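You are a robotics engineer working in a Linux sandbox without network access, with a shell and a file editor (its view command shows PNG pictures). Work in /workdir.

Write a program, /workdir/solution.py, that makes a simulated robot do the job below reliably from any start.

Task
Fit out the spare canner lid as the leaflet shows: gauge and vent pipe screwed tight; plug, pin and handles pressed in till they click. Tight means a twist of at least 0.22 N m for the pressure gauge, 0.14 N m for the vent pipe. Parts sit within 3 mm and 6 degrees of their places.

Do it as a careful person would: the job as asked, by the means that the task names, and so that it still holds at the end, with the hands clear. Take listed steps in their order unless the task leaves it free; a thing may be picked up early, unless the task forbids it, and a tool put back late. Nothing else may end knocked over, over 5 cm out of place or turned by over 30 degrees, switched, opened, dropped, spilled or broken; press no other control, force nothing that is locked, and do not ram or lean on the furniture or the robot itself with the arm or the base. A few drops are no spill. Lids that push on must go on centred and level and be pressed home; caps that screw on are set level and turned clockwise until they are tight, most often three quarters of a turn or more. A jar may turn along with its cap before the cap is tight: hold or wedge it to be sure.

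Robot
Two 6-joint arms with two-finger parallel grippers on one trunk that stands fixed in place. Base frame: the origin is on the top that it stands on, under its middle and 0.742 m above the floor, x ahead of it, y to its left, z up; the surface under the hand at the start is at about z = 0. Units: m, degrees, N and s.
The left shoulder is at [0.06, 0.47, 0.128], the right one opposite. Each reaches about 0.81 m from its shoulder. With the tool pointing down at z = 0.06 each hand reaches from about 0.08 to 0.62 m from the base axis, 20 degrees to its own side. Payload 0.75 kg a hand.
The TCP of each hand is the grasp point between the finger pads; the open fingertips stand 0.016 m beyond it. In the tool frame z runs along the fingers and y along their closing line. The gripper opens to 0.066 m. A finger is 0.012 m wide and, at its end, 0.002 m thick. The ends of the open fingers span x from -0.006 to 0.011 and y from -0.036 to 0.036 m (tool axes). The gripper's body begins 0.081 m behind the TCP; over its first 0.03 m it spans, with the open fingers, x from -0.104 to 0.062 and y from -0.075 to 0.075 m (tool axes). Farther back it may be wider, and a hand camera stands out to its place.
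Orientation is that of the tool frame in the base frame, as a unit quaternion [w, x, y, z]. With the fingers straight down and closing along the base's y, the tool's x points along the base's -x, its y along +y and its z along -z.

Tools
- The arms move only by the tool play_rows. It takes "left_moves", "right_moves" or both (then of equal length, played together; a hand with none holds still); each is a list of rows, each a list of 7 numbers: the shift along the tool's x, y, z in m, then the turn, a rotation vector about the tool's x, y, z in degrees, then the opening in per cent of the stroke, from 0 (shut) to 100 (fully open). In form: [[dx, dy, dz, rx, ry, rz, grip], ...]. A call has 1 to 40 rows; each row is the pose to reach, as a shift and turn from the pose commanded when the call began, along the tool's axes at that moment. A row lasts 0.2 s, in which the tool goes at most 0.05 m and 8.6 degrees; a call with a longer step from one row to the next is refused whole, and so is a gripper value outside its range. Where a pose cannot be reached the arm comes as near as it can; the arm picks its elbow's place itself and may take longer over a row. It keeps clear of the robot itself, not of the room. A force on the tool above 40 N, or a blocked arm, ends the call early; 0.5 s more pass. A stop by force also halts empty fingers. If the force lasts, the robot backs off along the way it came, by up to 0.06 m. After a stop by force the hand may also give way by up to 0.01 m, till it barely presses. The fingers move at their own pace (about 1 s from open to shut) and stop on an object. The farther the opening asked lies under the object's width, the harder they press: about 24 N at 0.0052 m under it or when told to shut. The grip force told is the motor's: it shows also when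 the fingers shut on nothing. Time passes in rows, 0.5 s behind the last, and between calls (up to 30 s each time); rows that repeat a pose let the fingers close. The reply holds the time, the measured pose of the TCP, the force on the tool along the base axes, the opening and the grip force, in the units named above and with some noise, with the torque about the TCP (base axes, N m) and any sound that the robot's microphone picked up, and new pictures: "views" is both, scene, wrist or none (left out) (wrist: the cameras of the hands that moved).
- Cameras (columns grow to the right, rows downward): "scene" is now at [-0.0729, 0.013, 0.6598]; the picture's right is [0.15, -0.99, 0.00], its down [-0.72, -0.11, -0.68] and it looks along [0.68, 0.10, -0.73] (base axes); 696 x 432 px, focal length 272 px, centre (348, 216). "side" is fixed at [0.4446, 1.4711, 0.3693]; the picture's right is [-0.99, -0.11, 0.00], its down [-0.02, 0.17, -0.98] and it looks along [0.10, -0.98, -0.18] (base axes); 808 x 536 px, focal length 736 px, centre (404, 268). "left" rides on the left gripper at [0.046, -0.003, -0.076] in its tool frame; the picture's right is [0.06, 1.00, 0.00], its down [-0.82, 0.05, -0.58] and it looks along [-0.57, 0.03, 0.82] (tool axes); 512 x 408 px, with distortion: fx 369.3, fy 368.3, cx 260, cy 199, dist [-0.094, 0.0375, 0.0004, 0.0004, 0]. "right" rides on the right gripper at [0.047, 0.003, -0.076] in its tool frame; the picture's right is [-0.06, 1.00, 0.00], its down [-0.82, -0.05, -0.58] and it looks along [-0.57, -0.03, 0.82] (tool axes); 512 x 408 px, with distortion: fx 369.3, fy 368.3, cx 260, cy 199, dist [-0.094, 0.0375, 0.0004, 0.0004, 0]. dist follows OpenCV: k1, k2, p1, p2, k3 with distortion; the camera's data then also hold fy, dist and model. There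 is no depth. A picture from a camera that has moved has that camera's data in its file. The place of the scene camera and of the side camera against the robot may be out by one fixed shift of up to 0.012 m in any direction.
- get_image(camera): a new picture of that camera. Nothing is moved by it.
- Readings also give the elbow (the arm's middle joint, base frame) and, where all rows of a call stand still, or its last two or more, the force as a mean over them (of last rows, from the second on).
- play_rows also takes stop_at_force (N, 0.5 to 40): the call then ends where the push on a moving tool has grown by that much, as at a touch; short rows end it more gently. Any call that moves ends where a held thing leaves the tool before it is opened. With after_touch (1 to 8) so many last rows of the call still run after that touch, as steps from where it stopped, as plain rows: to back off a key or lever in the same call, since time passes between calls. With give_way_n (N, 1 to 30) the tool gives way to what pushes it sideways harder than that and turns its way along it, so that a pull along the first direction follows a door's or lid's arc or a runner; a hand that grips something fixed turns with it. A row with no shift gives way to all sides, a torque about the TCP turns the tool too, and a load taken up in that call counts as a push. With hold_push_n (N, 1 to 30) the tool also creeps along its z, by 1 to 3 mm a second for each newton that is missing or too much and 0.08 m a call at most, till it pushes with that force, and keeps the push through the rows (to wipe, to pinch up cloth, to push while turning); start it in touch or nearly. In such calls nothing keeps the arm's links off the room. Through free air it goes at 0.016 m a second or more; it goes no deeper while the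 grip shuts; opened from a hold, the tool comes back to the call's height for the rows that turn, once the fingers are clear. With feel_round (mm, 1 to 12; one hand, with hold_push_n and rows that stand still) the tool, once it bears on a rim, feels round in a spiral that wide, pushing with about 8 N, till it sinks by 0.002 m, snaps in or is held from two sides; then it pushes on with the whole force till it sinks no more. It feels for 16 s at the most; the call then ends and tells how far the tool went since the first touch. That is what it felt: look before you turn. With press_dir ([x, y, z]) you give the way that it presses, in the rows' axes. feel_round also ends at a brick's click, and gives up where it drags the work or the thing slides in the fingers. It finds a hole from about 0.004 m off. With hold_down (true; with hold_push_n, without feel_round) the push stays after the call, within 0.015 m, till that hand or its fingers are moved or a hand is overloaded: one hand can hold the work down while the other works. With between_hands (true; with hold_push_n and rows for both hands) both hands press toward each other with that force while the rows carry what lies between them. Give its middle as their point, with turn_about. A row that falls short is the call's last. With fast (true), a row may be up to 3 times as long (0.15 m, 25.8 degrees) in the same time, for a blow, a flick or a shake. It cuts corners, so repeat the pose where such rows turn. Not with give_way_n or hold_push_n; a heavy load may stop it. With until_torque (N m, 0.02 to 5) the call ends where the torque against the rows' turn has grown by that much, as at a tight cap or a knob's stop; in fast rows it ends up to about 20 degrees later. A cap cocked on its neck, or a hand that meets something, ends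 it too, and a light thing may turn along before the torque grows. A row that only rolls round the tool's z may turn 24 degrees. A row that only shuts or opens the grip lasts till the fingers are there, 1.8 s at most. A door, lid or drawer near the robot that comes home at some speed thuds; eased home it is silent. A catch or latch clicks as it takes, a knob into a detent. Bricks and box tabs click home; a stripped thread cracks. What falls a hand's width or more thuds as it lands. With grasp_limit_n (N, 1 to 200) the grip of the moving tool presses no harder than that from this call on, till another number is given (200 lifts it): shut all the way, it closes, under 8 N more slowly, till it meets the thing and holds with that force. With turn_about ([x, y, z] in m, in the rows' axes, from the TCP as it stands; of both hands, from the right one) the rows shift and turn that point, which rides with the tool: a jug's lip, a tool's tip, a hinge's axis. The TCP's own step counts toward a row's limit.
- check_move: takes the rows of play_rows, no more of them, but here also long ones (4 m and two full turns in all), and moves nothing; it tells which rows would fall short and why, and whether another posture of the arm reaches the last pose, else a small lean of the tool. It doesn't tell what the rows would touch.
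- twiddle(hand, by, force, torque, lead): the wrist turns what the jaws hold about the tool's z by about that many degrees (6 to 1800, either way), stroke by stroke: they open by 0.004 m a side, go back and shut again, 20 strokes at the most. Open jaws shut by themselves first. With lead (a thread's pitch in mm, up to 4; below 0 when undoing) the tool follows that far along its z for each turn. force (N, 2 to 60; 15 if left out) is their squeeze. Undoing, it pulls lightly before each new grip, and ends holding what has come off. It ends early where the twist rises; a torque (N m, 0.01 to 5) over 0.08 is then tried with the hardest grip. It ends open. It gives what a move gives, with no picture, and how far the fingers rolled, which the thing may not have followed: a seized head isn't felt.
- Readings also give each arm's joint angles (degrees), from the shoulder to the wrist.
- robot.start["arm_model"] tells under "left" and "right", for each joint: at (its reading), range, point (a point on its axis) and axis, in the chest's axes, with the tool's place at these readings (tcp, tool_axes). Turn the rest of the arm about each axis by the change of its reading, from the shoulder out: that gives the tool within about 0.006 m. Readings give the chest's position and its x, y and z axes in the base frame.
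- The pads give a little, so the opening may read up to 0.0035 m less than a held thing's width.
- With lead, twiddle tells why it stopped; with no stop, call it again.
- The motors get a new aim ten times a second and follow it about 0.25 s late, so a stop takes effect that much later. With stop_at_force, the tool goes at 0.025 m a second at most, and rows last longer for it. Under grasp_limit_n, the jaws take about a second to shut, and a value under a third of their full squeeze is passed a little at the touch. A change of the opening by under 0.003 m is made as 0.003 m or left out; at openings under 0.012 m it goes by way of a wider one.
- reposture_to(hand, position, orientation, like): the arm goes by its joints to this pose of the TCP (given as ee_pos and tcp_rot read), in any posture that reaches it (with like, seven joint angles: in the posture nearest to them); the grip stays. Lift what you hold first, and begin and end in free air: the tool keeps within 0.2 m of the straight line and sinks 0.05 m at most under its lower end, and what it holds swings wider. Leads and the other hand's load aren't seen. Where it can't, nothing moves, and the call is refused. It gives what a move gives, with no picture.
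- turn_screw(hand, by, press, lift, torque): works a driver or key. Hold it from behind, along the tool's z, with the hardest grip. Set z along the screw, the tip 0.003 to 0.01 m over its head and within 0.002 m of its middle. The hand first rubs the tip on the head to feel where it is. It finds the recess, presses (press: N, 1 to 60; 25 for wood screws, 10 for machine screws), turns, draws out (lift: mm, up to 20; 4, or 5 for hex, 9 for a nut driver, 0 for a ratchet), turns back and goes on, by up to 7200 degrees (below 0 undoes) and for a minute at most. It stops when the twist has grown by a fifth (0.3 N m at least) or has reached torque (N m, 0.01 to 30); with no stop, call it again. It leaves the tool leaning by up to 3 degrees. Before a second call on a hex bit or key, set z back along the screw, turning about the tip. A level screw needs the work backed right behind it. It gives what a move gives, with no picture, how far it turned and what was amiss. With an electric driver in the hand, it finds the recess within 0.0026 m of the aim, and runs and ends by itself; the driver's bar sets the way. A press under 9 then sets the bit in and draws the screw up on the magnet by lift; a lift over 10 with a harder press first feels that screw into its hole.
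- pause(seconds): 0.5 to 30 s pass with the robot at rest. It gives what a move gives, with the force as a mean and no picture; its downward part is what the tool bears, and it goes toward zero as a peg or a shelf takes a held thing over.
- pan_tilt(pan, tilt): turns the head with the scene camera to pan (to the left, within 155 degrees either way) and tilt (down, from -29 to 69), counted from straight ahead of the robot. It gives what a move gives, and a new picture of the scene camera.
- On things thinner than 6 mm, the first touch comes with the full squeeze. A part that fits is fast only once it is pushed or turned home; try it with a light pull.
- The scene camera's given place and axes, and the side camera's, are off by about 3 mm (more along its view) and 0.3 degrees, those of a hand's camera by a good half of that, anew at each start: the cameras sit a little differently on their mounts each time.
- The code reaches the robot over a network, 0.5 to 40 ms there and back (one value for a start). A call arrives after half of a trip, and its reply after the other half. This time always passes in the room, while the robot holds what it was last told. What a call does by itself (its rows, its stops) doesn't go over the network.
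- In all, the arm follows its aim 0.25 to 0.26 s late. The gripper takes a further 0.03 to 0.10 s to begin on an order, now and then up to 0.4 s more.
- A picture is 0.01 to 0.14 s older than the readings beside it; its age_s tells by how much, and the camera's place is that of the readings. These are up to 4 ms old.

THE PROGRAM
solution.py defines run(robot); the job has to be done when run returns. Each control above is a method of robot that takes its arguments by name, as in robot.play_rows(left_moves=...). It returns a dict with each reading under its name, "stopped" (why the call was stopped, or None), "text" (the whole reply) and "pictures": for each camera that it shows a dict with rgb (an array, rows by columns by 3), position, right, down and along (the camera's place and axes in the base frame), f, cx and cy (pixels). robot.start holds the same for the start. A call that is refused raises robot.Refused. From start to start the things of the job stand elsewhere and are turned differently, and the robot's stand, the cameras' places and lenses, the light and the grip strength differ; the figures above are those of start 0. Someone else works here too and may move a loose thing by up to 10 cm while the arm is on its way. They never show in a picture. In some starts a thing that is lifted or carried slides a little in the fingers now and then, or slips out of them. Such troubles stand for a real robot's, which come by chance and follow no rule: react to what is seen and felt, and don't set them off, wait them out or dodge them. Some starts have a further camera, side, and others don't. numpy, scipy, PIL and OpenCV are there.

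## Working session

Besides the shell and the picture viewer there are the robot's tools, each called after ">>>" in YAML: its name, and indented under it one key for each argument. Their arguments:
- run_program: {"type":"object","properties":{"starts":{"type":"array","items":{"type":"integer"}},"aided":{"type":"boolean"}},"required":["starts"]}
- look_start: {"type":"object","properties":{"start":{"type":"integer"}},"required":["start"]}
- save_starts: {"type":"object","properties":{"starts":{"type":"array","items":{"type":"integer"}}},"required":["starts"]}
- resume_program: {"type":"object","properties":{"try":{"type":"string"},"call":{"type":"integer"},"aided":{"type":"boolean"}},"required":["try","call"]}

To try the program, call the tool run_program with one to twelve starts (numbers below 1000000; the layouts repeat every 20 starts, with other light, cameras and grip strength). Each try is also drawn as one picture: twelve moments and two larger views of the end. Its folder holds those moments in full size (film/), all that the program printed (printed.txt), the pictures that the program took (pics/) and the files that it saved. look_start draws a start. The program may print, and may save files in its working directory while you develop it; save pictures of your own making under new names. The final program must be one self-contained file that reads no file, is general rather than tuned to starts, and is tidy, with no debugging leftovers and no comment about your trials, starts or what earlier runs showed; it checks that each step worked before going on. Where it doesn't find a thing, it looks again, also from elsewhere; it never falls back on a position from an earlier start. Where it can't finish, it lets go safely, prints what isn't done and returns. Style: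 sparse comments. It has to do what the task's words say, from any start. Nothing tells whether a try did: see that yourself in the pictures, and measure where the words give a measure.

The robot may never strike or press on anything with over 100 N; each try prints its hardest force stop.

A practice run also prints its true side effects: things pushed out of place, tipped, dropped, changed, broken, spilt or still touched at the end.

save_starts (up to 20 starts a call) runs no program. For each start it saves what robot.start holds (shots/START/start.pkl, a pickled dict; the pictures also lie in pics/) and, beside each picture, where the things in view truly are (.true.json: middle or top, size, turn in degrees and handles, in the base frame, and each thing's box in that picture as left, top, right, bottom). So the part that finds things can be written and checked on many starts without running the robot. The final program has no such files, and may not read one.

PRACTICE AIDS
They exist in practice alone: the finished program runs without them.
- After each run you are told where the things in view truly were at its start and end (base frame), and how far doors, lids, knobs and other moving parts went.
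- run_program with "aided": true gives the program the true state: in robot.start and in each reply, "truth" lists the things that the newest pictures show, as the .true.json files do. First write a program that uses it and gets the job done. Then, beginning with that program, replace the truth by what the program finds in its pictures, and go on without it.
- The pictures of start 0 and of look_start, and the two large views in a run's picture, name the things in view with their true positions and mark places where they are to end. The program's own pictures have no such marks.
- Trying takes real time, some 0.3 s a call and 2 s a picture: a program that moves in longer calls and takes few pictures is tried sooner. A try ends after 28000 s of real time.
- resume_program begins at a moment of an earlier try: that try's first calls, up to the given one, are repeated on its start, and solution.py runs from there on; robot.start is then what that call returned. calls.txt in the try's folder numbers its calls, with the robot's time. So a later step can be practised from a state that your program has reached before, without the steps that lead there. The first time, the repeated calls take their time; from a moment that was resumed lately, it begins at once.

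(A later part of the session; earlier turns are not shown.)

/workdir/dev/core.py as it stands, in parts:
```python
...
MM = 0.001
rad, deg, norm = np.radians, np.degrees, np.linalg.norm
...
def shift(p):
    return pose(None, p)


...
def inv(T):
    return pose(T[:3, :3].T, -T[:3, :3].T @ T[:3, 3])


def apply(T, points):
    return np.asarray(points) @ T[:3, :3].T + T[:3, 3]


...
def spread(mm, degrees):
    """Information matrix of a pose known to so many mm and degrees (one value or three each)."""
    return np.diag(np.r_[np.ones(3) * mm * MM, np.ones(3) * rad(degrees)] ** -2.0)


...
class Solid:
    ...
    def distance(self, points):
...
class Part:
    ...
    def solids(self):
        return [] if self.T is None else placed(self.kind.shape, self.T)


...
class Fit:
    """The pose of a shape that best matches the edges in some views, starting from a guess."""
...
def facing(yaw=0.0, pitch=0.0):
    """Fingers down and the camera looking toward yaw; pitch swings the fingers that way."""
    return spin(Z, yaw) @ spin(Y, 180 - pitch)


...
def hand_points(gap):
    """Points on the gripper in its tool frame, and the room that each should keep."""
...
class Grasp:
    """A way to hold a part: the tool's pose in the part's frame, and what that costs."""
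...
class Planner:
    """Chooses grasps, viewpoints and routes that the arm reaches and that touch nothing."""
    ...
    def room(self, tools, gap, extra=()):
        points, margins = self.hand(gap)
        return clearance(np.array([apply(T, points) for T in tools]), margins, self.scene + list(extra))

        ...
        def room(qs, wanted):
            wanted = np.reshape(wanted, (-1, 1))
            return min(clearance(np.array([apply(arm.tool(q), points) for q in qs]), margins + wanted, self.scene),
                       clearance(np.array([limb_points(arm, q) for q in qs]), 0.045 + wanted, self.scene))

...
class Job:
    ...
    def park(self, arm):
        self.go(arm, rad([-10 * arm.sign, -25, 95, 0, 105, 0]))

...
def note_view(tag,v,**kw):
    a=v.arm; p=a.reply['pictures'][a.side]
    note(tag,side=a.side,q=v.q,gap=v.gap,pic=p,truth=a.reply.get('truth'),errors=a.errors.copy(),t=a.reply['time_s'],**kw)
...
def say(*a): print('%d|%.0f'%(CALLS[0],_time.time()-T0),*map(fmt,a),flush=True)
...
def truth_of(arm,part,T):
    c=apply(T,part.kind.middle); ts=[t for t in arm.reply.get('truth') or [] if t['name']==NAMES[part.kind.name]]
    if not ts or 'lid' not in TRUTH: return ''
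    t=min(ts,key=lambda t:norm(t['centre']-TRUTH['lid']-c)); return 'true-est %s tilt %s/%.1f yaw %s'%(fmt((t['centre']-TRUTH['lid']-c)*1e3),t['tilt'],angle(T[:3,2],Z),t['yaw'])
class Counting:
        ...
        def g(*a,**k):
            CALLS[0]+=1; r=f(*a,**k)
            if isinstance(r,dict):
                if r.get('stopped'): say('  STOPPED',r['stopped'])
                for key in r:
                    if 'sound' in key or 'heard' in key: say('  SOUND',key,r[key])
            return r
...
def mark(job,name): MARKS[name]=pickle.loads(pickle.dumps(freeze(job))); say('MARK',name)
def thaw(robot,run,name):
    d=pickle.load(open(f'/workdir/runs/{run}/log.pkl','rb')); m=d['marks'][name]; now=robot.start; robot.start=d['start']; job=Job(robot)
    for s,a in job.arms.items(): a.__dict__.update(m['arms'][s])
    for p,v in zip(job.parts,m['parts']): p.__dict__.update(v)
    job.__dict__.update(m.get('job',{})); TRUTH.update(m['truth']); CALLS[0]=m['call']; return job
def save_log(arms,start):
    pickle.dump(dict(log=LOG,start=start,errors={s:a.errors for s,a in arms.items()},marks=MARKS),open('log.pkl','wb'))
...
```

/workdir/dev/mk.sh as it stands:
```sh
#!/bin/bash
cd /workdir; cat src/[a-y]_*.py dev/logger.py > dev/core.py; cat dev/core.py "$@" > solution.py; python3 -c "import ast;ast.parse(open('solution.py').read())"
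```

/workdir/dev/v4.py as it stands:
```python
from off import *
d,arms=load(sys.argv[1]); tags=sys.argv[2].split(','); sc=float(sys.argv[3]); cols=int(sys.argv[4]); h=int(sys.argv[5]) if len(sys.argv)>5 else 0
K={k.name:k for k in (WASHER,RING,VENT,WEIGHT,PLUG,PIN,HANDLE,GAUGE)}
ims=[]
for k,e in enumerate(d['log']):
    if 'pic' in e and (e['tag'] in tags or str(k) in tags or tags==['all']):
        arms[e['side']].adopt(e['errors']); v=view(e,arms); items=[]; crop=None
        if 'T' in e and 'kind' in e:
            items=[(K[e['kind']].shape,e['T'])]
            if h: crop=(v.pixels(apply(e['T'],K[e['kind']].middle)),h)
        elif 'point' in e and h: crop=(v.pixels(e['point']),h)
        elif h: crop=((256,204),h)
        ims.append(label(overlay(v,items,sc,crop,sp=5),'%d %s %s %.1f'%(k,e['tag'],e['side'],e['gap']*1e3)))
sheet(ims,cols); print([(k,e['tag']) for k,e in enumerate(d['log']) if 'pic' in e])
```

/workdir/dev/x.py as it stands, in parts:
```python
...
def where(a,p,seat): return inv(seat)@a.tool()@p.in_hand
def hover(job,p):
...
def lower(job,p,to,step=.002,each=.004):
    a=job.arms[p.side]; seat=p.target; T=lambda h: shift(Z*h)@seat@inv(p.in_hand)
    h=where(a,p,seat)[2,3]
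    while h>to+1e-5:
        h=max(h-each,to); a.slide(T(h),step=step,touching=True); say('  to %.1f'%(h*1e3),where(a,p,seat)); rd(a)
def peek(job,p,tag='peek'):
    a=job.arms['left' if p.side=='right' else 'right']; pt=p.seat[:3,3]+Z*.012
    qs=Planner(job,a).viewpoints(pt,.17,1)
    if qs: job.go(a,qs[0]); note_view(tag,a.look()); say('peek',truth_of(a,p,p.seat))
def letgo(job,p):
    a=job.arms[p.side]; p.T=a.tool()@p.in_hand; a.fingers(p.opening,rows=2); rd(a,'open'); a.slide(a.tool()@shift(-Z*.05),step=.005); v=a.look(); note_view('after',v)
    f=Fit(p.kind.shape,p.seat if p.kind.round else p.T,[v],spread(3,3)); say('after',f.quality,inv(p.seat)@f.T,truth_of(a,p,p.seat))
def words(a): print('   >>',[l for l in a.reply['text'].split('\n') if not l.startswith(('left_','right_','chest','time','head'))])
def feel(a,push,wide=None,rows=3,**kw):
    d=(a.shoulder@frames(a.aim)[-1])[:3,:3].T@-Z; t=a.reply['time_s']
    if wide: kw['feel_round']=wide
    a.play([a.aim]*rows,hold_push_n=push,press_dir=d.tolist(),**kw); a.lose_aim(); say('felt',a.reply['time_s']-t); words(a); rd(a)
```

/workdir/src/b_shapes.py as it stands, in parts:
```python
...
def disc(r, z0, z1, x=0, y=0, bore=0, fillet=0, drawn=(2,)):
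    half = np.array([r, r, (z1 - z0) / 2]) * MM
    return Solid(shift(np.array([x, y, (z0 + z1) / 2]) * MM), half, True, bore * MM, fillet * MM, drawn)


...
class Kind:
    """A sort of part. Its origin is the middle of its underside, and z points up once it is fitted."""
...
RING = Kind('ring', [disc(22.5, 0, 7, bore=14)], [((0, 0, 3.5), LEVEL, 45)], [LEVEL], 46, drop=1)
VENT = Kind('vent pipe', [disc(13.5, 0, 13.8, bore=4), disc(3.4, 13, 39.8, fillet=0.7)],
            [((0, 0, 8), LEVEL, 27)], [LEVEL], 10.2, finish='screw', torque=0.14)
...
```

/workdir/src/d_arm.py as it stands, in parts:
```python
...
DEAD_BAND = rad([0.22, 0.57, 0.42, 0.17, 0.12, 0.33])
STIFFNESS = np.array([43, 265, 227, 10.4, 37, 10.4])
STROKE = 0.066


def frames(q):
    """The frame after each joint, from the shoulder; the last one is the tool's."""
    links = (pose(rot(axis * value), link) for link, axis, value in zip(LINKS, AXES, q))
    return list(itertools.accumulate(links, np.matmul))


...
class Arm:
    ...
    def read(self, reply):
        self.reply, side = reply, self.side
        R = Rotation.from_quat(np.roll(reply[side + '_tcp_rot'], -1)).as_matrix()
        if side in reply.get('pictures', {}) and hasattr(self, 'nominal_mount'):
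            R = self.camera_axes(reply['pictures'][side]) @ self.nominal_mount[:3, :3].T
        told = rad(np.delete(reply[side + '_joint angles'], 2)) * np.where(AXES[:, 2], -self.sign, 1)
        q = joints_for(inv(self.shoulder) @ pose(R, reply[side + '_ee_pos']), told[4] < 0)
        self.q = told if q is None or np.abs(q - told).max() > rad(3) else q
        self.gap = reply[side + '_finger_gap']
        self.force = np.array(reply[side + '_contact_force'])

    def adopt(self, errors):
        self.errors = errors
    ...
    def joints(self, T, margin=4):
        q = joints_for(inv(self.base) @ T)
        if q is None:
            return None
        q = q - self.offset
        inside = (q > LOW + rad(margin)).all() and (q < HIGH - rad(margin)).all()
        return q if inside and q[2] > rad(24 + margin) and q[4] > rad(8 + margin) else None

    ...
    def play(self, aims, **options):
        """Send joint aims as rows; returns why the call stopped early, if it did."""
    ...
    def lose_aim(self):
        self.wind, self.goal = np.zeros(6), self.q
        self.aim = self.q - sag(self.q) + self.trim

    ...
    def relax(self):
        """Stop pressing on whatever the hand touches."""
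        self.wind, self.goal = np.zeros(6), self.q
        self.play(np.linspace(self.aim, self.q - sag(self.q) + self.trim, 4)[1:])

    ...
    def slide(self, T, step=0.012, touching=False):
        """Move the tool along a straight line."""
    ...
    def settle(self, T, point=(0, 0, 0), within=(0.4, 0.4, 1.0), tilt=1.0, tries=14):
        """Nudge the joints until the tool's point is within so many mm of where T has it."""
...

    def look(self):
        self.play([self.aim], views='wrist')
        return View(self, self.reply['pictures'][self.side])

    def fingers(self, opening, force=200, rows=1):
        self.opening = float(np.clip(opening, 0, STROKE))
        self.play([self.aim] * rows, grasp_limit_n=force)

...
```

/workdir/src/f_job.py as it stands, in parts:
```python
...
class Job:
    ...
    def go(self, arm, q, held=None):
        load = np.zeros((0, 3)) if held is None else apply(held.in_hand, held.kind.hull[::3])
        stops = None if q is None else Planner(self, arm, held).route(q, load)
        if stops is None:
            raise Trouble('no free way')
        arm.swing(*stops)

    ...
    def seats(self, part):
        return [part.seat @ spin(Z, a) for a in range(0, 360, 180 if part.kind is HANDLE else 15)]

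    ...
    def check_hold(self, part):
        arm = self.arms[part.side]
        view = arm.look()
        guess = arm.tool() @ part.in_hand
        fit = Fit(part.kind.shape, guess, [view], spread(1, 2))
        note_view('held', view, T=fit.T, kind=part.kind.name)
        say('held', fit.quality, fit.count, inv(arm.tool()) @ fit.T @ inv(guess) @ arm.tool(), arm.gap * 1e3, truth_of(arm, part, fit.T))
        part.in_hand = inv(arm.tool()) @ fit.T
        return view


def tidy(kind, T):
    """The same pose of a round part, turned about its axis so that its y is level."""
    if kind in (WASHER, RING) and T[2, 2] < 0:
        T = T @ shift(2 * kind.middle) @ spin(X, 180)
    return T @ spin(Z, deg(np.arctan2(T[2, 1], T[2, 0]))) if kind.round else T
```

View /workdir/view/a.png

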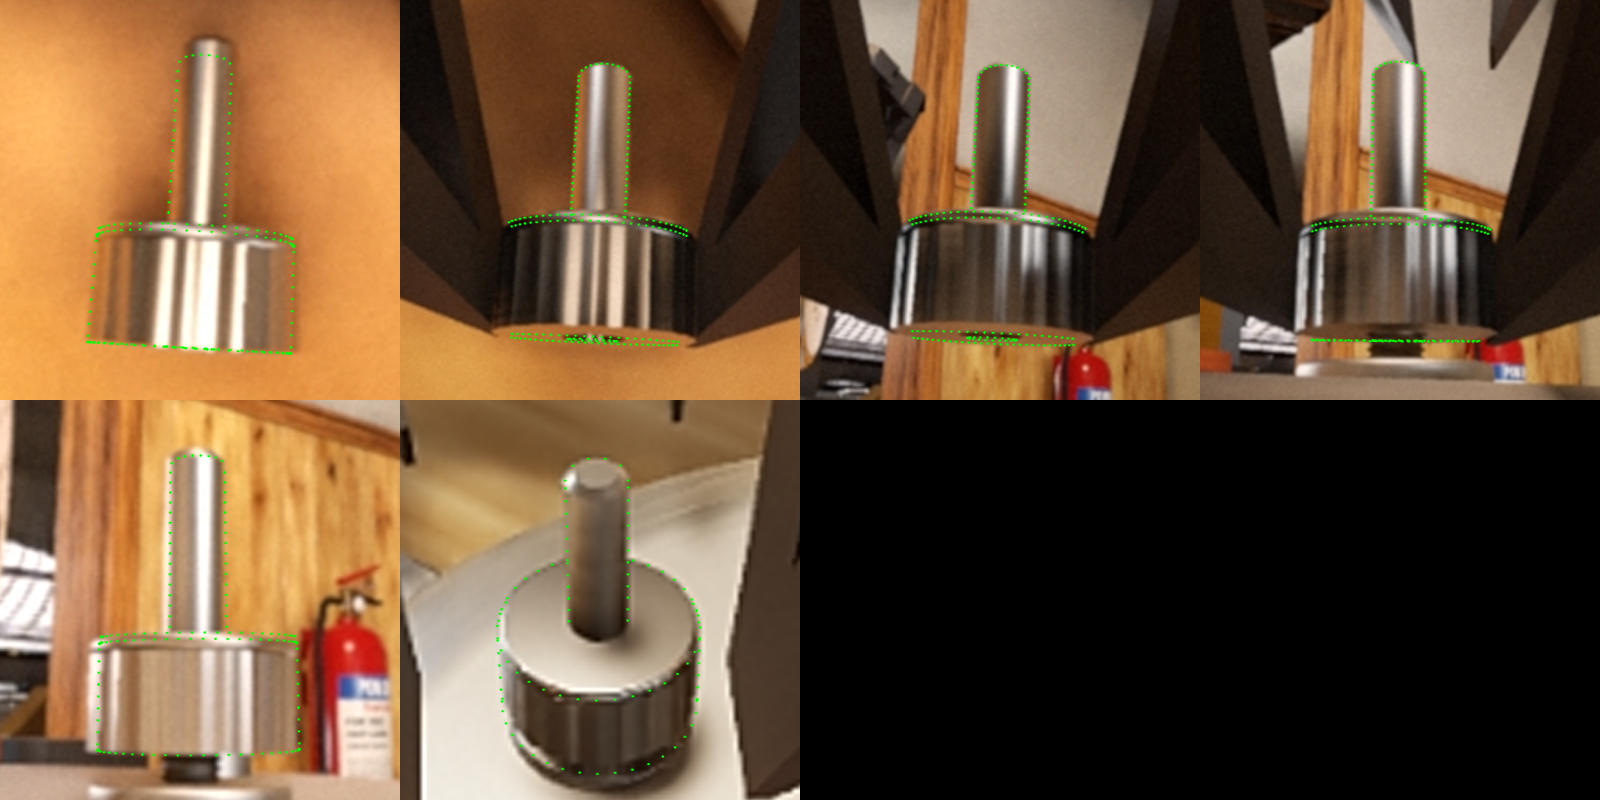

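```bash
cd /workdir && python3 - <<'E'
s=open('src/b_shapes.py').read()
s=s.replace("""VENT = Kind('vent pipe', [disc(13.5, 0, 13.8, bore=4), disc(3.4, 13, 39.8, fillet=0.7)],""","""VENT = Kind('vent pipe', [disc(13.5, 0, 13.2, bore=4), disc(13.5, 11.8, 14.5, fillet=1.3), disc(3.9, 13, 40, fillet=1.2)],""")
open('src/b_shapes.py','w').write(s)
s=open('src/d_arm.py').read()
s=s.replace("""        self.force = np.array(reply[side + '_contact_force'])
""","""        self.force = np.array(reply[side + '_contact_force'])
        self.torque = -R[:, 2] @ reply[side + '_wrist_torque']
""")
s=s.replace("""    def look(self):
""","""    def roll(self, to, step=7, **options):
        \"\"\"Turn the last joint alone, to so many degrees.\"\"\"
        way = rad(to) - self.aim[5]
        n = int(abs(way) / rad(step)) + 1
        self.wind[5] = np.sign(way) * DEAD_BAND[5]
        return self.play([self.aim + ROLL * way * min(k / n, 1) for k in range(1, n + 2)], **options)

    def push(self, force, **options):
        \"\"\"Creep straight down until the tool bears with this force.\"\"\"
        down = -frames(self.aim)[-1][2, :3]
        self.play([self.aim] * 3, hold_push_n=force, press_dir=down.tolist(), **options)
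        self.lose_aim()

    def look(self):
""")
s=s.replace("STROKE = 0.066\n","STROKE, ROLL = 0.066, np.eye(6)[5]\n")
open('src/d_arm.py','w').write(s)
s=open('src/f_job.py').read()
s=s.replace("""        fit = Fit(part.kind.shape, guess, [view], spread(1, 2))
""","""        fit = max((Fit(part.kind.shape, guess, [view], spread(1.5, 3), (reach, 6, 4, 3, 2)) for reach in (6, 10, 16)),
                  key=lambda fit: fit.quality)
""")
s=s.replace("""

def tidy(""","""
    def screw(self, part):
        \"\"\"Turn a part that stands on its stud clockwise, stroke by stroke, until it is tight.\"\"\"
        arm, kind = self.arms[part.side], part.kind
        grasp = Grasp(kind, len(kind.grips) - 1, 0, 0, 5.5 if kind.round else 13)
        opening = grasp.width + 9 * MM if kind.round else STROKE
        planner = Planner(self, arm, part)
        q = next(q for q in (arm.joints(seat @ grasp.T) for seat in self.seats(part)) if q is not None)
        tool = lambda roll: arm.tool(np.r_[q[:5], rad(roll)])
        rolls = np.arange(-168, 169, 4)
        free = [planner.room([tool(roll)], opening) > 2 * MM for roll in rolls]
        window = max((list(run) for ok, run in itertools.groupby(rolls, dict(zip(rolls, free)).get) if ok), key=len)
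        say('window', window[0], window[-1])
        arm.fingers(opening)
        self.go(arm, arm.joints(shift(Z * 0.06) @ tool(window[0])))
        arm.slide(shift(Z * 0.008) @ tool(window[0]), step=0.006)
        arm.settle(shift(Z * 0.008) @ tool(window[0]), within=(0.8, 0.8, 1.5))
        arm.slide(tool(window[0]), step=0.003)
        arm.settle(tool(window[0]), within=(0.6, 0.6, 0.8))
        total = 0
        for stroke in range(30):
            arm.fingers(0, rows=2)
            start = arm.q[5]
            stopped = arm.roll(window[-1], until_torque=0.15)
            total += deg(arm.q[5] - start)
            say(stroke, total, inv(part.seat) @ arm.tool(), arm.torque, arm.gap * 1e3)
            if stopped:
                return
            arm.relax()
            arm.fingers(opening, rows=2)
            arm.roll(window[0])


def tidy(""")
open('src/f_job.py','w').write(s)
E
cat > dev/t10.py <<'E'
def run(robot):
    robot=Counting(robot); job=thaw(robot,'021_start4','vent stands')
    try: run2(robot,job)
    finally: save_log(job.arms,robot.start)
def run2(robot,job):
    L=job.arms['left']; R=job.arms['right']; p=job.parts[2]; p.T=shift(Z*.004)@p.seat
    job.screw(p); q0=L.q[5]; mark(job,'stop')
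    for k in range(40):
        L.play([L.aim+ROLL*rad(2)]*2,views='wrist' if k%4==0 else 'none')
        say(deg(L.q[5]-q0),'lead',deg(L.aim[5]-L.q[5]),'M',L.torque,truth_of(L,p,p.seat) if k%4==0 else ''); 
        if k%8==0: words(L)
        if L.torque>1.2 or L.aim[5]>rad(170): break
E
dev/mk.sh dev/x.py dev/t10.py
```

```text
(no output)
```

>>> resume_program:
  try: "021_start4"
  call: 372
  aided: true

```text
start 4: the program ran to its end; ended at 956 s after 78 calls; force stops 0; side effects: cn lid is still touched; cn vent is still touched; picture: runs/022_start4/film.png
truly, at the start (base frame, m): gauge washer middle [0.395, -0.315, 0.022], turned -90.0 degrees; regulator weight middle [0.432, 0.265, 0.037], turned -94.0 degrees; weight ring middle [0.32, 0.23, 0.024], turned -90.0 degrees; weight ring middle [0.32, 0.315, 0.024], turned -90.0 degrees; pressure gauge middle [0.484, -0.172, 0.019], turned -128.0 degrees; vent pipe middle [0.107, 0.123, 0.01], turned -37.0 degrees; safety plug middle [0.442, -0.314, 0.022], turned -146.0 degrees; lock pin middle [0.321, -0.286, 0.02], turned 61.0 degrees; lid handle middle [0.18, 0.281, 0.023], turned 71.0 degrees; lid handle middle [0.185, -0.336, 0.023], turned -40.0 degrees; spare canner lid middle [0.295, -0.005, 0.042], turned -90.0 degrees; canner board middle [0.305, -0.005, 0.016], turned -90.0 degrees; canner leaflet middle [0.575, 0.215, 0.133], turned -90.0 degrees
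truly, at the end (base frame, m): regulator weight middle [0.432, 0.265, 0.037], turned -94.0 degrees; weight ring middle [0.32, 0.23, 0.024], turned -90.0 degrees; weight ring middle [0.32, 0.315, 0.024], turned -90.0 degrees; pressure gauge middle [0.294, -0.005, 0.099], turned -125.0 degrees; vent pipe middle [0.295, 0.067, 0.077], turned -161.0 degrees; safety plug middle [0.442, -0.314, 0.022], turned -146.0 degrees; lock pin middle [0.323, -0.287, 0.02], turned -14.0 degrees; lid handle middle [0.18, 0.281, 0.023], turned 71.0 degrees; lid handle middle [0.185, -0.336, 0.023], turned -40.0 degrees; spare canner lid middle [0.294, -0.005, 0.042], turned -90.0 degrees; canner board middle [0.305, -0.005, 0.016], turned -90.0 degrees; canner leaflet middle [0.575, 0.215, 0.133], turned -90.0 degrees; separator board middle [0.165, 0.135, -0.311], turned -90.0 degrees; press leaflet middle [0.504, 0.325, -0.184], turned -90.0 degrees
95|109 3 365.63 [0.1 0.8 16.4 -163.2 -75.5 0.9] 0.10 25.70
400|134 4 457.01 [0.1 0.7 16.2 -163.1 -75.8 1.2] 0.14 26.00
405|157 5 548.54 [-0.0 0.8 16.1 163.1 76.0 -1.8] 0.10 25.70
410|170   STOPPED stopped in row 4 (left hand): the torque grew by the amount asked; the commanded pose is now the measured one
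410|170 6 566.82 [-0.7 1.7 15.8 -85.2 -157.4 1.4] -0.35 25.50
410|170 MARK stop
411|173 0.56 lead 1.16 M 0.22 true-est (-1.00 0.00 1.70) tilt 0/0.0 yaw -71.0
   >> ["left joints allow a turn about the tool's z of: [170.0, -170.0]"]
412|175 2.97 lead 0.74 M 0.02 
413|178 4.47 lead 1.25 M 0.17 
414|180 6.54 lead 1.18 M 0.21 
415|183 8.14 lead 1.58 M 0.30 true-est (-1.00 0.00 1.70) tilt 0/0.0 yaw -79.0
416|185 10.50 lead 1.22 M 0.31 
417|187 12.15 lead 1.57 M 0.28 
418|190 14.66 lead 1.06 M 0.27 
419|193 16.55 lead 1.17 M 0.15 true-est (0.00 0.00 1.70) tilt 0/0.0 yaw -88.0
   >> ["left joints allow a turn about the tool's z of: [150.0, -190.0]"]
420|195 18.49 lead 1.23 M 0.14 
421|197 20.46 lead 1.26 M 0.07 
422|200 22.50 lead 1.22 M 0.08 
423|203 24.87 lead 0.85 M 0.14 true-est (0.00 0.00 1.70) tilt 0/0.0 yaw -97.0
424|205 26.42 lead 1.30 M 0.23 
425|207 28.70 lead 1.02 M 0.25 
426|210 30.66 lead 1.06 M 0.24 
427|213 32.50 lead 1.22 M 0.23 true-est (0.00 0.00 1.70) tilt 0/0.0 yaw -107.0
   >> ["left joints allow a turn about the tool's z of: [140.0, -200.0]"]
428|215 34.74 lead 0.98 M 0.13 
429|217 37.08 lead 0.64 M 0.08 
430|220 38.55 lead 1.17 M 0.08 
431|223 40.58 lead 1.14 M 0.12 true-est (0.00 0.00 1.70) tilt 0/0.0 yaw -116.0
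432|226 42.81 lead 0.91 M 0.11 
433|228 44.61 lead 1.11 M 0.13 
434|230 47.11 lead 0.61 M 0.10 
435|233 48.87 lead 0.85 M 0.20 true-est (0.00 0.00 1.70) tilt 0/0.0 yaw -129.0
   >> ["left joints allow a turn about the tool's z of: [120.0, -220.0]"]
436|236 50.70 lead 1.02 M 0.20 
437|239 52.60 lead 1.12 M 0.22 
438|241 54.94 lead 0.78 M 0.18 
439|244 56.59 lead 1.13 M 0.16 true-est (0.00 0.00 1.70) tilt 0/0.0 yaw -139.0
440|247 58.70 lead 1.02 M 0.15 
441|249 60.45 lead 1.27 M 0.18 
442|252 62.32 lead 1.40 M 0.14 
443|255 64.29 lead 1.43 M 0.13 true-est (0.00 0.00 1.70) tilt 0/0.0 yaw -147.0
   >> ["left joints allow a turn about the tool's z of: [110.0, -240.0]"]
444|257 66.30 lead 1.42 M 0.21 
445|260 68.62 lead 1.10 M 0.18 
446|263 70.63 lead 1.09 M 0.16 
447|265 72.52 lead 1.20 M 0.19 true-est (0.00 0.00 1.70) tilt 0/0.0 yaw -155.0
448|268 74.82 lead 0.90 M 0.15 
449|270 76.77 lead 0.95 M 0.18 
450|273 78.89 lead 0.83 M 0.11
```

```bash
cd /workdir && head -12 runs/022_start4/printed.txt && python3 - <<'E'
s=open('src/f_job.py').read()
s=s.replace("""            stopped = arm.roll(window[-1], until_torque=0.15)""","""            stopped = arm.roll(window[-1], until_torque=0.3)""")
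s=s.replace("""            arm.relax()
            arm.fingers(opening, rows=2)
            arm.roll(window[0])
""","""            arm.fingers(opening, rows=2)
            arm.roll(window[0])
            arm.settle(tool(window[0]), within=(0.8, 0.8, 1), tilt=2, tries=4)
""")
s=s.replace("0, 0, 5.5 if kind.round else 13)","0, 0, 4.5 if kind.round else 13)")
open('src/f_job.py','w').write(s)
E
cat > dev/t10.py <<'E'
def run(robot):
    robot=Counting(robot); job=thaw(robot,'022_start4','stop')
    try: run2(robot,job)
    finally: save_log(job.arms,robot.start)
def run2(robot,job):
    L=job.arms['left']; R=job.arms['right']; p=job.parts[2]; p.T=shift(Z*.004)@p.seat
    L.fingers(.036,rows=2); L.slide(shift(Z*.06)@L.tool())
    job.screw(p); q0=L.q[5]; mark(job,'stop')
    for k in range(30):
        L.play([L.aim+ROLL*rad(2)]*2,views='wrist' if k%3==0 else 'none')
        say(deg(L.q[5]-q0),'lead',deg(L.aim[5]-L.q[5]),'M',L.torque,truth_of(L,p,p.seat) if k%3==0 else ''); 
        if 'crack' in L.reply['text'] or 'sound' in L.reply['text']: words(L)
        if L.torque>1.2 or L.aim[5]>rad(170): break
E
dev/mk.sh dev/x.py dev/t10.py
```

```text
372|29 window -20 72
380|50 0 91.64 [0.2 0.2 18.0 -163.1 -75.4 0.1] 0.13 25.70
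385|70 1 182.87 [-0.4 0.1 17.3 -163.3 -75.3 0.3] 0.11 25.70
390|89 2 274.34 [0.1 0.7 16.6 -163.3 -75.3 0.7] 0.09 25.70
395|109 3 365.63 [0.1 0.8 16.4 -163.2 -75.5 0.9] 0.10 25.70
400|134 4 457.01 [0.1 0.7 16.2 -163.1 -75.8 1.2] 0.14 26.00
405|157 5 548.54 [-0.0 0.8 16.1 163.1 76.0 -1.8] 0.10 25.70
410|170   STOPPED stopped in row 4 (left hand): the torque grew by the amount asked; the commanded pose is now the measured one
410|170 6 566.82 [-0.7 1.7 15.8 -85.2 -157.4 1.4] -0.35 25.50
410|170 MARK stop
411|173 0.56 lead 1.16 M 0.22 true-est (-1.00 0.00 1.70) tilt 0/0.0 yaw -71.0
   >> ["left joints allow a turn about the tool's z of: [170.0, -170.0]"]
```

>>> resume_program:
  try: "022_start4"
  call: 410
  aided: true

```text
start 4: the program ran to its end; ended at 1017 s after 68 calls; force stops 0; side effects: cn vent is still touched; picture: runs/023_start4/film.png
truly, at the start (base frame, m): gauge washer middle [0.395, -0.315, 0.022], turned -90.0 degrees; regulator weight middle [0.432, 0.265, 0.037], turned -94.0 degrees; weight ring middle [0.32, 0.23, 0.024], turned -90.0 degrees; weight ring middle [0.32, 0.315, 0.024], turned -90.0 degrees; pressure gauge middle [0.484, -0.172, 0.019], turned -128.0 degrees; vent pipe middle [0.107, 0.123, 0.01], turned -37.0 degrees; safety plug middle [0.442, -0.314, 0.022], turned -146.0 degrees; lock pin middle [0.321, -0.286, 0.02], turned 61.0 degrees; lid handle middle [0.18, 0.281, 0.023], turned 71.0 degrees; lid handle middle [0.185, -0.336, 0.023], turned -40.0 degrees; spare canner lid middle [0.295, -0.005, 0.042], turned -90.0 degrees; canner board middle [0.305, -0.005, 0.016], turned -90.0 degrees; canner leaflet middle [0.575, 0.215, 0.133], turned -90.0 degrees
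truly, at the end (base frame, m): regulator weight middle [0.432, 0.265, 0.037], turned -94.0 degrees; weight ring middle [0.32, 0.23, 0.024], turned -90.0 degrees; weight ring middle [0.32, 0.315, 0.024], turned -90.0 degrees; pressure gauge middle [0.295, -0.005, 0.099], turned -119.0 degrees; vent pipe middle [0.295, 0.067, 0.075], turned 145.0 degrees; safety plug middle [0.442, -0.314, 0.022], turned -146.0 degrees; lock pin middle [0.323, -0.287, 0.02], turned -14.0 degrees; lid handle middle [0.18, 0.281, 0.023], turned 71.0 degrees; lid handle middle [0.185, -0.336, 0.023], turned -40.0 degrees; spare canner lid middle [0.295, -0.005, 0.042], turned -90.0 degrees; canner board middle [0.305, -0.005, 0.016], turned -90.0 degrees; canner leaflet middle [0.575, 0.215, 0.133], turned -90.0 degrees; separator board middle [0.165, 0.135, -0.311], turned -90.0 degrees; press leaflet middle [0.504, 0.325, -0.184], turned -90.0 degrees
412|132 window -20 72
421|150 0 90.89 [-0.7 -0.0 18.8 -162.7 -76.3 -0.2] 0.10 24.20
428|168 1 181.87 [-0.1 0.7 19.7 -162.9 -76.4 -0.1] 0.13 24.40
435|185 2 272.86 [-0.0 0.3 19.8 163.0 76.4 -0.3] 0.07 24.40
440|203 3 363.51 [-0.3 -0.0 19.6 -162.6 -76.8 0.1] 0.10 24.40
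444|218 4 454.86 [0.1 0.1 19.4 -162.7 -76.3 0.3] 0.07 24.40
448|235   STOPPED stopped in row 11 (left hand): the torque grew by the amount asked; the commanded pose is now the measured one
448|235 5 518.61 [-0.3 -1.6 19.2 -140.0 -113.1 0.7] -0.27 24.60
448|235 MARK stop
449|238 0.14 lead 2.36 M 0.34 true-est (0.00 0.00 -0.30) tilt 0/0.0 yaw 146.0
450|241 1.39 lead 3.10 M 0.76 
451|243 3.84 lead 2.65 M 0.48 
452|246 5.13 lead 3.36 M 0.61 true-est (0.00 0.00 -0.30) tilt 0/0.0 yaw 145.0
453|249 7.69 lead 2.81 M 0.57 
454|251 9.62 lead 2.87 M 0.55 
455|254 11.73 lead 2.76 M 0.52 true-est (0.00 0.00 -0.30) tilt 0/0.0 yaw 145.0
456|256 14.05 lead 2.45 M 0.51 
457|259 15.85 lead 2.64 M 0.45 
458|262 18.30 lead 2.19 M 0.41 true-est (0.00 0.00 -0.30) tilt 0/0.0 yaw 145.0
459|264 19.92 lead 2.57 M 0.37 
460|266 21.99 lead 2.50 M 0.37 
461|269 24.34 lead 2.15 M 0.34 true-est (0.00 0.00 -0.30) tilt 0/0.0 yaw 145.0
462|271 26.37 lead 2.12 M 0.29 
463|274 28.46 lead 2.03 M 0.29 
464|277 30.34 lead 2.15 M 0.30 true-est (0.00 0.00 -0.30) tilt 0/0.0 yaw 145.0
465|279 32.01 lead 2.48 M 0.29 
466|281 33.09 lead 3.40 M 0.70 
467|284 34.99 lead 3.50 M 0.87 true-est (0.00 0.00 -0.30) tilt 0/0.0 yaw 145.0
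468|287 36.87 lead 3.62 M 0.91 
469|289 39.43 lead 3.06 M 0.81 
470|293 41.98 lead 2.51 M 0.55 true-est (0.00 0.00 -0.30) tilt 0/0.0 yaw 145.0
471|296 44.38 lead 2.11 M 0.19 
472|298 45.09 lead 3.40 M 0.69 
473|301 48.22 lead 2.27 M 0.37 true-est (0.00 0.00 -0.30) tilt 0/0.0 yaw 145.0
474|304 49.71 lead 2.78 M 0.47 
475|306 51.65 lead 2.84 M 0.65 
476|309 53.55 lead 2.94 M 0.57 true-est (0.00 0.00 -0.30) tilt 0/0.0 yaw 145.0
477|311 55.37 lead 3.12 M 0.55 
478|314 57.66 lead 2.83 M 0.48
```

```bash
cd /workdir && cat > dev/t11.py <<'E'
def run(robot):
    robot=Counting(robot); job=thaw(robot,'022_start4','stop')
    try: run2(robot,job)
    finally: save_log(job.arms,robot.start)
def run2(robot,job):
    L=job.arms['left']; R=job.arms['right']; p=job.parts[2]; p.T=shift(Z*.004)@p.seat; g=job.parts[1]
    job.go(R,R.joints(shift((-.1,-.1,.16))@facing(50,50)))
    def spy(tag):
        v=R.look(); note_view(tag,v,point=np.array([0,.03,.12])); say(tag,deg(L.q[5]),truth_of(R,g,g.seat))
    spy('start')
    for name in ('roll','slide'):
        def wrap(f,name):
            def h(*a,**k):
                r=f(*a,**k); spy(name); return r
            return h
        setattr(L,name,wrap(getattr(L,name),name))
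    L.fingers(.036,rows=2); L.slide(shift(Z*.06)@L.tool())
    job.screw(p)
    del L.roll, L.slide
    for k in range(15):
        L.play([L.aim+ROLL*rad(2)]*2)
        if k%2==0: spy('step')
E
dev/mk.sh dev/x.py dev/t11.py
```

```text
(no output)
```

>>> resume_program:
  try: "022_start4"
  call: 410
  aided: true

```text
start 4: the program ran to its end; ended at 1029 s after 80 calls; force stops 0; side effects: cn vent is still touched; picture: runs/024_start4/film.png
truly, at the start (base frame, m): gauge washer middle [0.395, -0.315, 0.022], turned -90.0 degrees; regulator weight middle [0.432, 0.265, 0.037], turned -94.0 degrees; weight ring middle [0.32, 0.23, 0.024], turned -90.0 degrees; weight ring middle [0.32, 0.315, 0.024], turned -90.0 degrees; pressure gauge middle [0.484, -0.172, 0.019], turned -128.0 degrees; vent pipe middle [0.107, 0.123, 0.01], turned -37.0 degrees; safety plug middle [0.442, -0.314, 0.022], turned -146.0 degrees; lock pin middle [0.321, -0.286, 0.02], turned 61.0 degrees; lid handle middle [0.18, 0.281, 0.023], turned 71.0 degrees; lid handle middle [0.185, -0.336, 0.023], turned -40.0 degrees; spare canner lid middle [0.295, -0.005, 0.042], turned -90.0 degrees; canner board middle [0.305, -0.005, 0.016], turned -90.0 degrees; canner leaflet middle [0.575, 0.215, 0.133], turned -90.0 degrees
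truly, at the end (base frame, m): gauge washer middle [0.294, -0.004, 0.058], turned -38.0 degrees; regulator weight middle [0.432, 0.265, 0.037], turned -94.0 degrees; weight ring middle [0.32, 0.23, 0.024], turned -90.0 degrees; weight ring middle [0.32, 0.315, 0.024], turned -90.0 degrees; pressure gauge middle [0.294, -0.005, 0.099], turned -125.0 degrees; vent pipe middle [0.294, 0.067, 0.075], turned 145.0 degrees; safety plug middle [0.442, -0.314, 0.022], turned -146.0 degrees; lock pin middle [0.323, -0.287, 0.02], turned -14.0 degrees; lid handle middle [0.18, 0.281, 0.023], turned 71.0 degrees; lid handle middle [0.185, -0.336, 0.023], turned -40.0 degrees; spare canner lid middle [0.294, -0.005, 0.042], turned -90.0 degrees; canner board middle [0.305, -0.005, 0.016], turned -90.0 degrees; canner leaflet middle [0.575, 0.215, 0.133], turned -90.0 degrees; separator board middle [0.165, 0.135, -0.311], turned -90.0 degrees; press leaflet middle [0.504, 0.325, -0.184], turned -90.0 degrees
412|24 start -0.87 true-est (-1.00 0.00 -0.34) tilt 0/0.0 yaw -125.0
415|28 slide -1.53 true-est (-1.00 0.00 -0.34) tilt 0/0.0 yaw -125.0
415|28 window -20 72
419|34 slide -20.12 true-est (-1.00 0.00 -0.34) tilt 0/0.0 yaw -125.0
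422|37 slide -19.94 true-est (-1.00 0.00 -0.34) tilt 0/0.0 yaw -125.0
433|59 roll 71.23 true-est (-1.00 0.00 -0.34) tilt 0/0.0 yaw -125.0
433|59 0 91.41 [-0.4 0.3 19.8 -163.1 -75.8 -0.2] 0.13 24.20
436|65 roll -20.24 true-est (-1.00 0.00 -0.34) tilt 0/0.0 yaw -125.0
440|83 roll 70.84 true-est (-1.00 0.00 -0.34) tilt 0/0.0 yaw -125.0
440|83 1 182.50 [0.3 0.5 19.0 -162.6 -76.5 -0.1] 0.14 24.20
443|89 roll -19.99 true-est (-1.00 0.00 -0.34) tilt 0/0.0 yaw -125.0
446|105 roll 71.17 true-est (0.00 0.00 -0.34) tilt 0/0.0 yaw -125.0
446|105 2 273.91 [-0.9 -0.1 19.3 -162.9 -75.9 0.1] 0.11 24.20
449|110 roll -19.96 true-est (0.00 0.00 -0.34) tilt 0/0.0 yaw -125.0
453|126 roll 70.97 true-est (0.00 0.00 -0.34) tilt 0/0.0 yaw -125.0
453|126 3 365.34 [-0.9 -0.7 19.0 -162.9 -75.8 -0.4] 0.14 24.40
456|132 roll -20.01 true-est (0.00 0.00 -0.34) tilt 0/0.0 yaw -125.0
461|149 roll 71.28 true-est (0.00 0.00 -0.34) tilt 0/0.0 yaw -125.0
461|149 4 457.21 [-0.4 -0.1 18.7 -163.1 -75.2 -0.8] 0.05 24.20
464|155 roll -20.04 true-est (0.00 0.00 -0.34) tilt 0/0.0 yaw -125.0
466|168   STOPPED stopped in row 11 (left hand): the torque grew by the amount asked; the commanded pose is now the measured one
467|171 roll 42.70 true-est (0.00 0.00 -0.34) tilt 0/0.0 yaw -125.0
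467|171 5 520.01 [-0.5 -0.7 18.6 -139.6 -113.4 -0.5] -0.31 24.60
469|176 step 42.85 true-est (0.00 0.00 -0.34) tilt 0/0.0 yaw -125.0
472|183 step 46.72 true-est (-1.00 0.00 -0.34) tilt 0/0.0 yaw -125.0
475|190 step 50.53 true-est (-1.00 0.00 -0.34) tilt 0/0.0 yaw -125.0
478|197 step 54.07 true-est (-1.00 0.00 -0.34) tilt 0/0.0 yaw -125.0
481|203 step 58.25 true-est (-1.00 0.00 -0.34) tilt 0/0.0 yaw -125.0
484|210 step 62.52 true-est (-1.00 0.00 -0.34) tilt 0/0.0 yaw -125.0
487|216 step 67.18 true-est (-1.00 0.00 -0.34) tilt 0/0.0 yaw -125.0
490|223 step 71.14 true-est (-1.00 0.00 -0.34) tilt 0/0.0 yaw -125.0
```

```bash
cd /workdir/dev && python3 v4.py 024_start4 4,5,22 1.3 3 200
```

```text
[(0, 'start'), (1, 'slide'), (2, 'slide'), (3, 'slide'), (4, 'roll'), (5, 'roll'), (6, 'roll'), (7, 'roll'), (8, 'roll'), (9, 'roll'), (10, 'roll'), (11, 'roll'), (12, 'roll'), (13, 'roll'), (14, 'roll'), (15, 'step'), (16, 'step'), (17, 'step'), (18, 'step'), (19, 'step'), (20, 'step'), (21, 'step'), (22, 'step')]
```

View /workdir/view/a.png

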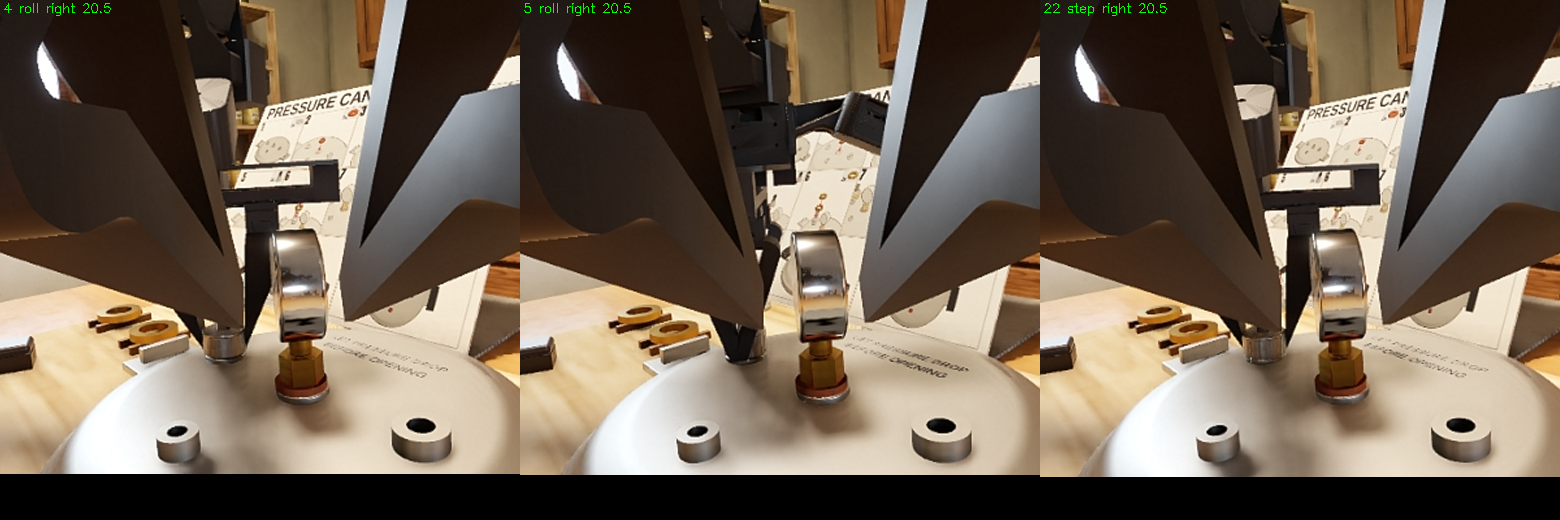

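```bash
cd /workdir && cat > dev/t11.py <<'E'
def run(robot):
    robot=Counting(robot); job=thaw(robot,'023_start4','stop')
    try: run2(robot,job)
    finally: save_log(job.arms,robot.start)
def run2(robot,job):
    L=job.arms['left']; R=job.arms['right']; p=job.parts[2]; p.T=p.seat; g=job.parts[1]
    job.go(R,R.joints(shift((.02,-.12,.17))@facing(110,50)))
    L.fingers(.036,rows=2); pts,_=hand_points(.036)
    for r in range(60,135,5):
        L.roll(r); v=R.look(); note_view('step',v,point=np.array([0,.03,.12]),tool=L.tool())
        P=apply(L.tool(),pts); d=np.min([s.distance(P) for s in g.solids()],0); f=pts[:,2]>-.06
        say(deg(L.q[5]),L.torque,truth_of(R,g,g.seat),'finger',d[f].min()*1e3,pts[f][d[f].argmin()]*1e3,'rest',d[~f].min()*1e3,inv(p.seat)@L.tool())
E
dev/mk.sh dev/x.py dev/t11.py
```

```text
(no output)
```

>>> resume_program:
  try: "023_start4"
  call: 448
  aided: true

```text
start 4: the program ran to its end; ended at 1022 s after 32 calls; force stops 0; side effects: none; picture: runs/025_start4/film.png
truly, at the start (base frame, m): gauge washer middle [0.395, -0.315, 0.022], turned -90.0 degrees; regulator weight middle [0.432, 0.265, 0.037], turned -94.0 degrees; weight ring middle [0.32, 0.23, 0.024], turned -90.0 degrees; weight ring middle [0.32, 0.315, 0.024], turned -90.0 degrees; pressure gauge middle [0.484, -0.172, 0.019], turned -128.0 degrees; vent pipe middle [0.107, 0.123, 0.01], turned -37.0 degrees; safety plug middle [0.442, -0.314, 0.022], turned -146.0 degrees; lock pin middle [0.321, -0.286, 0.02], turned 61.0 degrees; lid handle middle [0.18, 0.281, 0.023], turned 71.0 degrees; lid handle middle [0.185, -0.336, 0.023], turned -40.0 degrees; spare canner lid middle [0.295, -0.005, 0.042], turned -90.0 degrees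; canner board middle [0.305, -0.005, 0.016], turned -90.0 degrees; canner leaflet middle [0.575, 0.215, 0.133], turned -90.0 degrees
truly, at the end (base frame, m): gauge washer middle [0.294, -0.005, 0.058], turned -38.0 degrees; regulator weight middle [0.432, 0.265, 0.037], turned -94.0 degrees; weight ring middle [0.32, 0.23, 0.024], turned -90.0 degrees; weight ring middle [0.32, 0.315, 0.024], turned -90.0 degrees; pressure gauge middle [0.295, -0.005, 0.099], turned -125.0 degrees; vent pipe middle [0.295, 0.067, 0.075], turned 146.0 degrees; safety plug middle [0.442, -0.314, 0.022], turned -146.0 degrees; lid handle middle [0.18, 0.281, 0.023], turned 71.0 degrees; lid handle middle [0.185, -0.336, 0.023], turned -40.0 degrees; spare canner lid middle [0.295, -0.005, 0.042], turned -90.0 degrees; canner board middle [0.305, -0.005, 0.016], turned -90.0 degrees; canner leaflet middle [0.575, 0.215, 0.133], turned -90.0 degrees; separator board middle [0.165, 0.135, -0.311], turned -90.0 degrees
452|134 58.30 0.02 true-est (0.00 0.00 -0.34) tilt 0/0.0 yaw -125.0 finger 12.52 (-23.44 22.50 -45.00) rest 21.88 [-0.5 -1.1 19.0 -153.2 -94.2 0.7]
454|136 63.09 0.08 true-est (0.00 0.00 -0.34) tilt 0/0.0 yaw -125.0 finger 11.11 (-23.44 44.75 -45.00) rest 20.44 [-0.9 -0.5 19.0 -156.9 -87.5 0.6]
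456|138 68.14 0.09 true-est (0.00 0.00 -0.34) tilt 0/0.0 yaw -125.0 finger 6.87 (-23.44 44.75 -45.00) rest 17.75 [-0.2 -2.1 19.0 160.6 80.5 -0.6]
458|140 72.97 0.08 true-est (0.00 0.00 -0.34) tilt 0/0.0 yaw -125.0 finger 3.78 (-23.44 44.75 -45.00) rest 14.76 [0.1 -1.4 18.9 164.1 73.7 -0.3]
460|143 77.91 0.10 true-est (0.00 0.00 -0.34) tilt 0/0.0 yaw -125.0 finger 1.34 (-23.44 44.75 -45.00) rest 11.32 [1.0 -1.0 18.7 167.0 66.7 -0.4]
462|146 82.91 0.20 true-est (0.00 0.00 -0.34) tilt 0/0.0 yaw -125.0 finger 1.38 (-23.44 44.75 -45.00) rest 10.09 [3.9 0.8 18.7 169.5 59.9 -0.2]
464|150 87.72 0.25 true-est (0.00 0.00 -0.34) tilt 0/0.0 yaw -125.0 finger 0.73 (-23.44 44.75 -45.00) rest 8.37 [6.0 2.3 18.8 172.0 53.0 0.1]
466|153 92.35 0.23 true-est (0.00 0.00 -0.34) tilt 0/0.0 yaw -125.0 finger 0.71 (-23.44 44.75 -45.00) rest 7.54 [8.0 4.0 18.9 -173.9 -46.4 -0.2]
468|156 98.27 0.07 true-est (0.00 0.00 -0.34) tilt 0/0.0 yaw -125.0 finger -1.11 (-13.55 44.75 -45.00) rest 0.97 [0.3 0.4 19.0 -176.1 -36.3 0.7]
470|157 102.89 0.09 true-est (0.00 0.00 -0.34) tilt 0/0.0 yaw -125.0 finger 0.59 (-9.94 43.85 -37.00) rest -1.40 [-0.0 0.1 19.1 -177.5 -29.1 0.7]
472|159 108.12 0.03 true-est (0.00 0.00 -0.34) tilt 0/0.0 yaw -125.0 finger 1.12 (-3.66 44.75 -45.00) rest -0.75 [0.1 0.1 19.2 -178.7 -21.0 0.7]
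474|160 113.08 0.04 true-est (0.00 0.00 -0.34) tilt 0/0.0 yaw -125.0 finger 0.51 (0.63 43.85 -37.00) rest -0.19 [0.2 -0.0 19.3 -179.4 -13.3 0.8]
476|162 118.03 0.05 true-est (0.00 0.00 -0.34) tilt 0/0.0 yaw -125.0 finger 1.92 (0.63 43.85 -37.00) rest -0.97 [0.2 -0.1 19.4 -179.9 -5.6 0.8]
478|163 122.91 0.09 true-est (0.00 0.00 -0.34) tilt 0/0.0 yaw -125.0 finger -0.28 (6.23 44.75 -45.00) rest -0.68 [0.1 -0.2 19.6 -179.9 2.2 0.8]
480|165 127.97 0.07 true-est (0.00 0.00 -0.34) tilt 0/0.0 yaw -125.0 finger -1.13 (11.20 43.85 -37.00) rest 0.02 [0.1 -0.3 19.6 -179.7 10.1 0.8]
```

```bash
cd /workdir && cat > dev/t12.py <<'E'
def run(robot):
    robot=Counting(robot); job=thaw(robot,'023_start4','stop')
    try: run2(robot,job)
    finally: save_log(job.arms,robot.start)
def run2(robot,job):
    L=job.arms['left']; R=job.arms['right']; p=job.parts[2]; p.T=p.seat
    L.roll(deg(L.aim[5])+8,step=2); L.fingers(.036,rows=2); L.slide(shift(Z*.06)@L.tool()); mark(job,'vent tight')
    for k in (3,4,5):
        p=job.parts[k]; hover(job,p); lower(job,p,0,each=.006,step=.003); 
        if where(L,p,p.target)[2,3]>.003: feel(L,8,5); say(where(L,p,p.target))
        letgo(job,p); p.T=p.seat; mark(job,'part%d'%k)
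    job.park(L); p=job.parts[6]; hover(job,p); mark(job,'plug hover'); peek(job,p); lower(job,p,0,each=.002); note_view('peek',L.look()); mark(job,'plug down')
E
dev/mk.sh dev/x.py dev/t12.py
```

```text
(no output)
```

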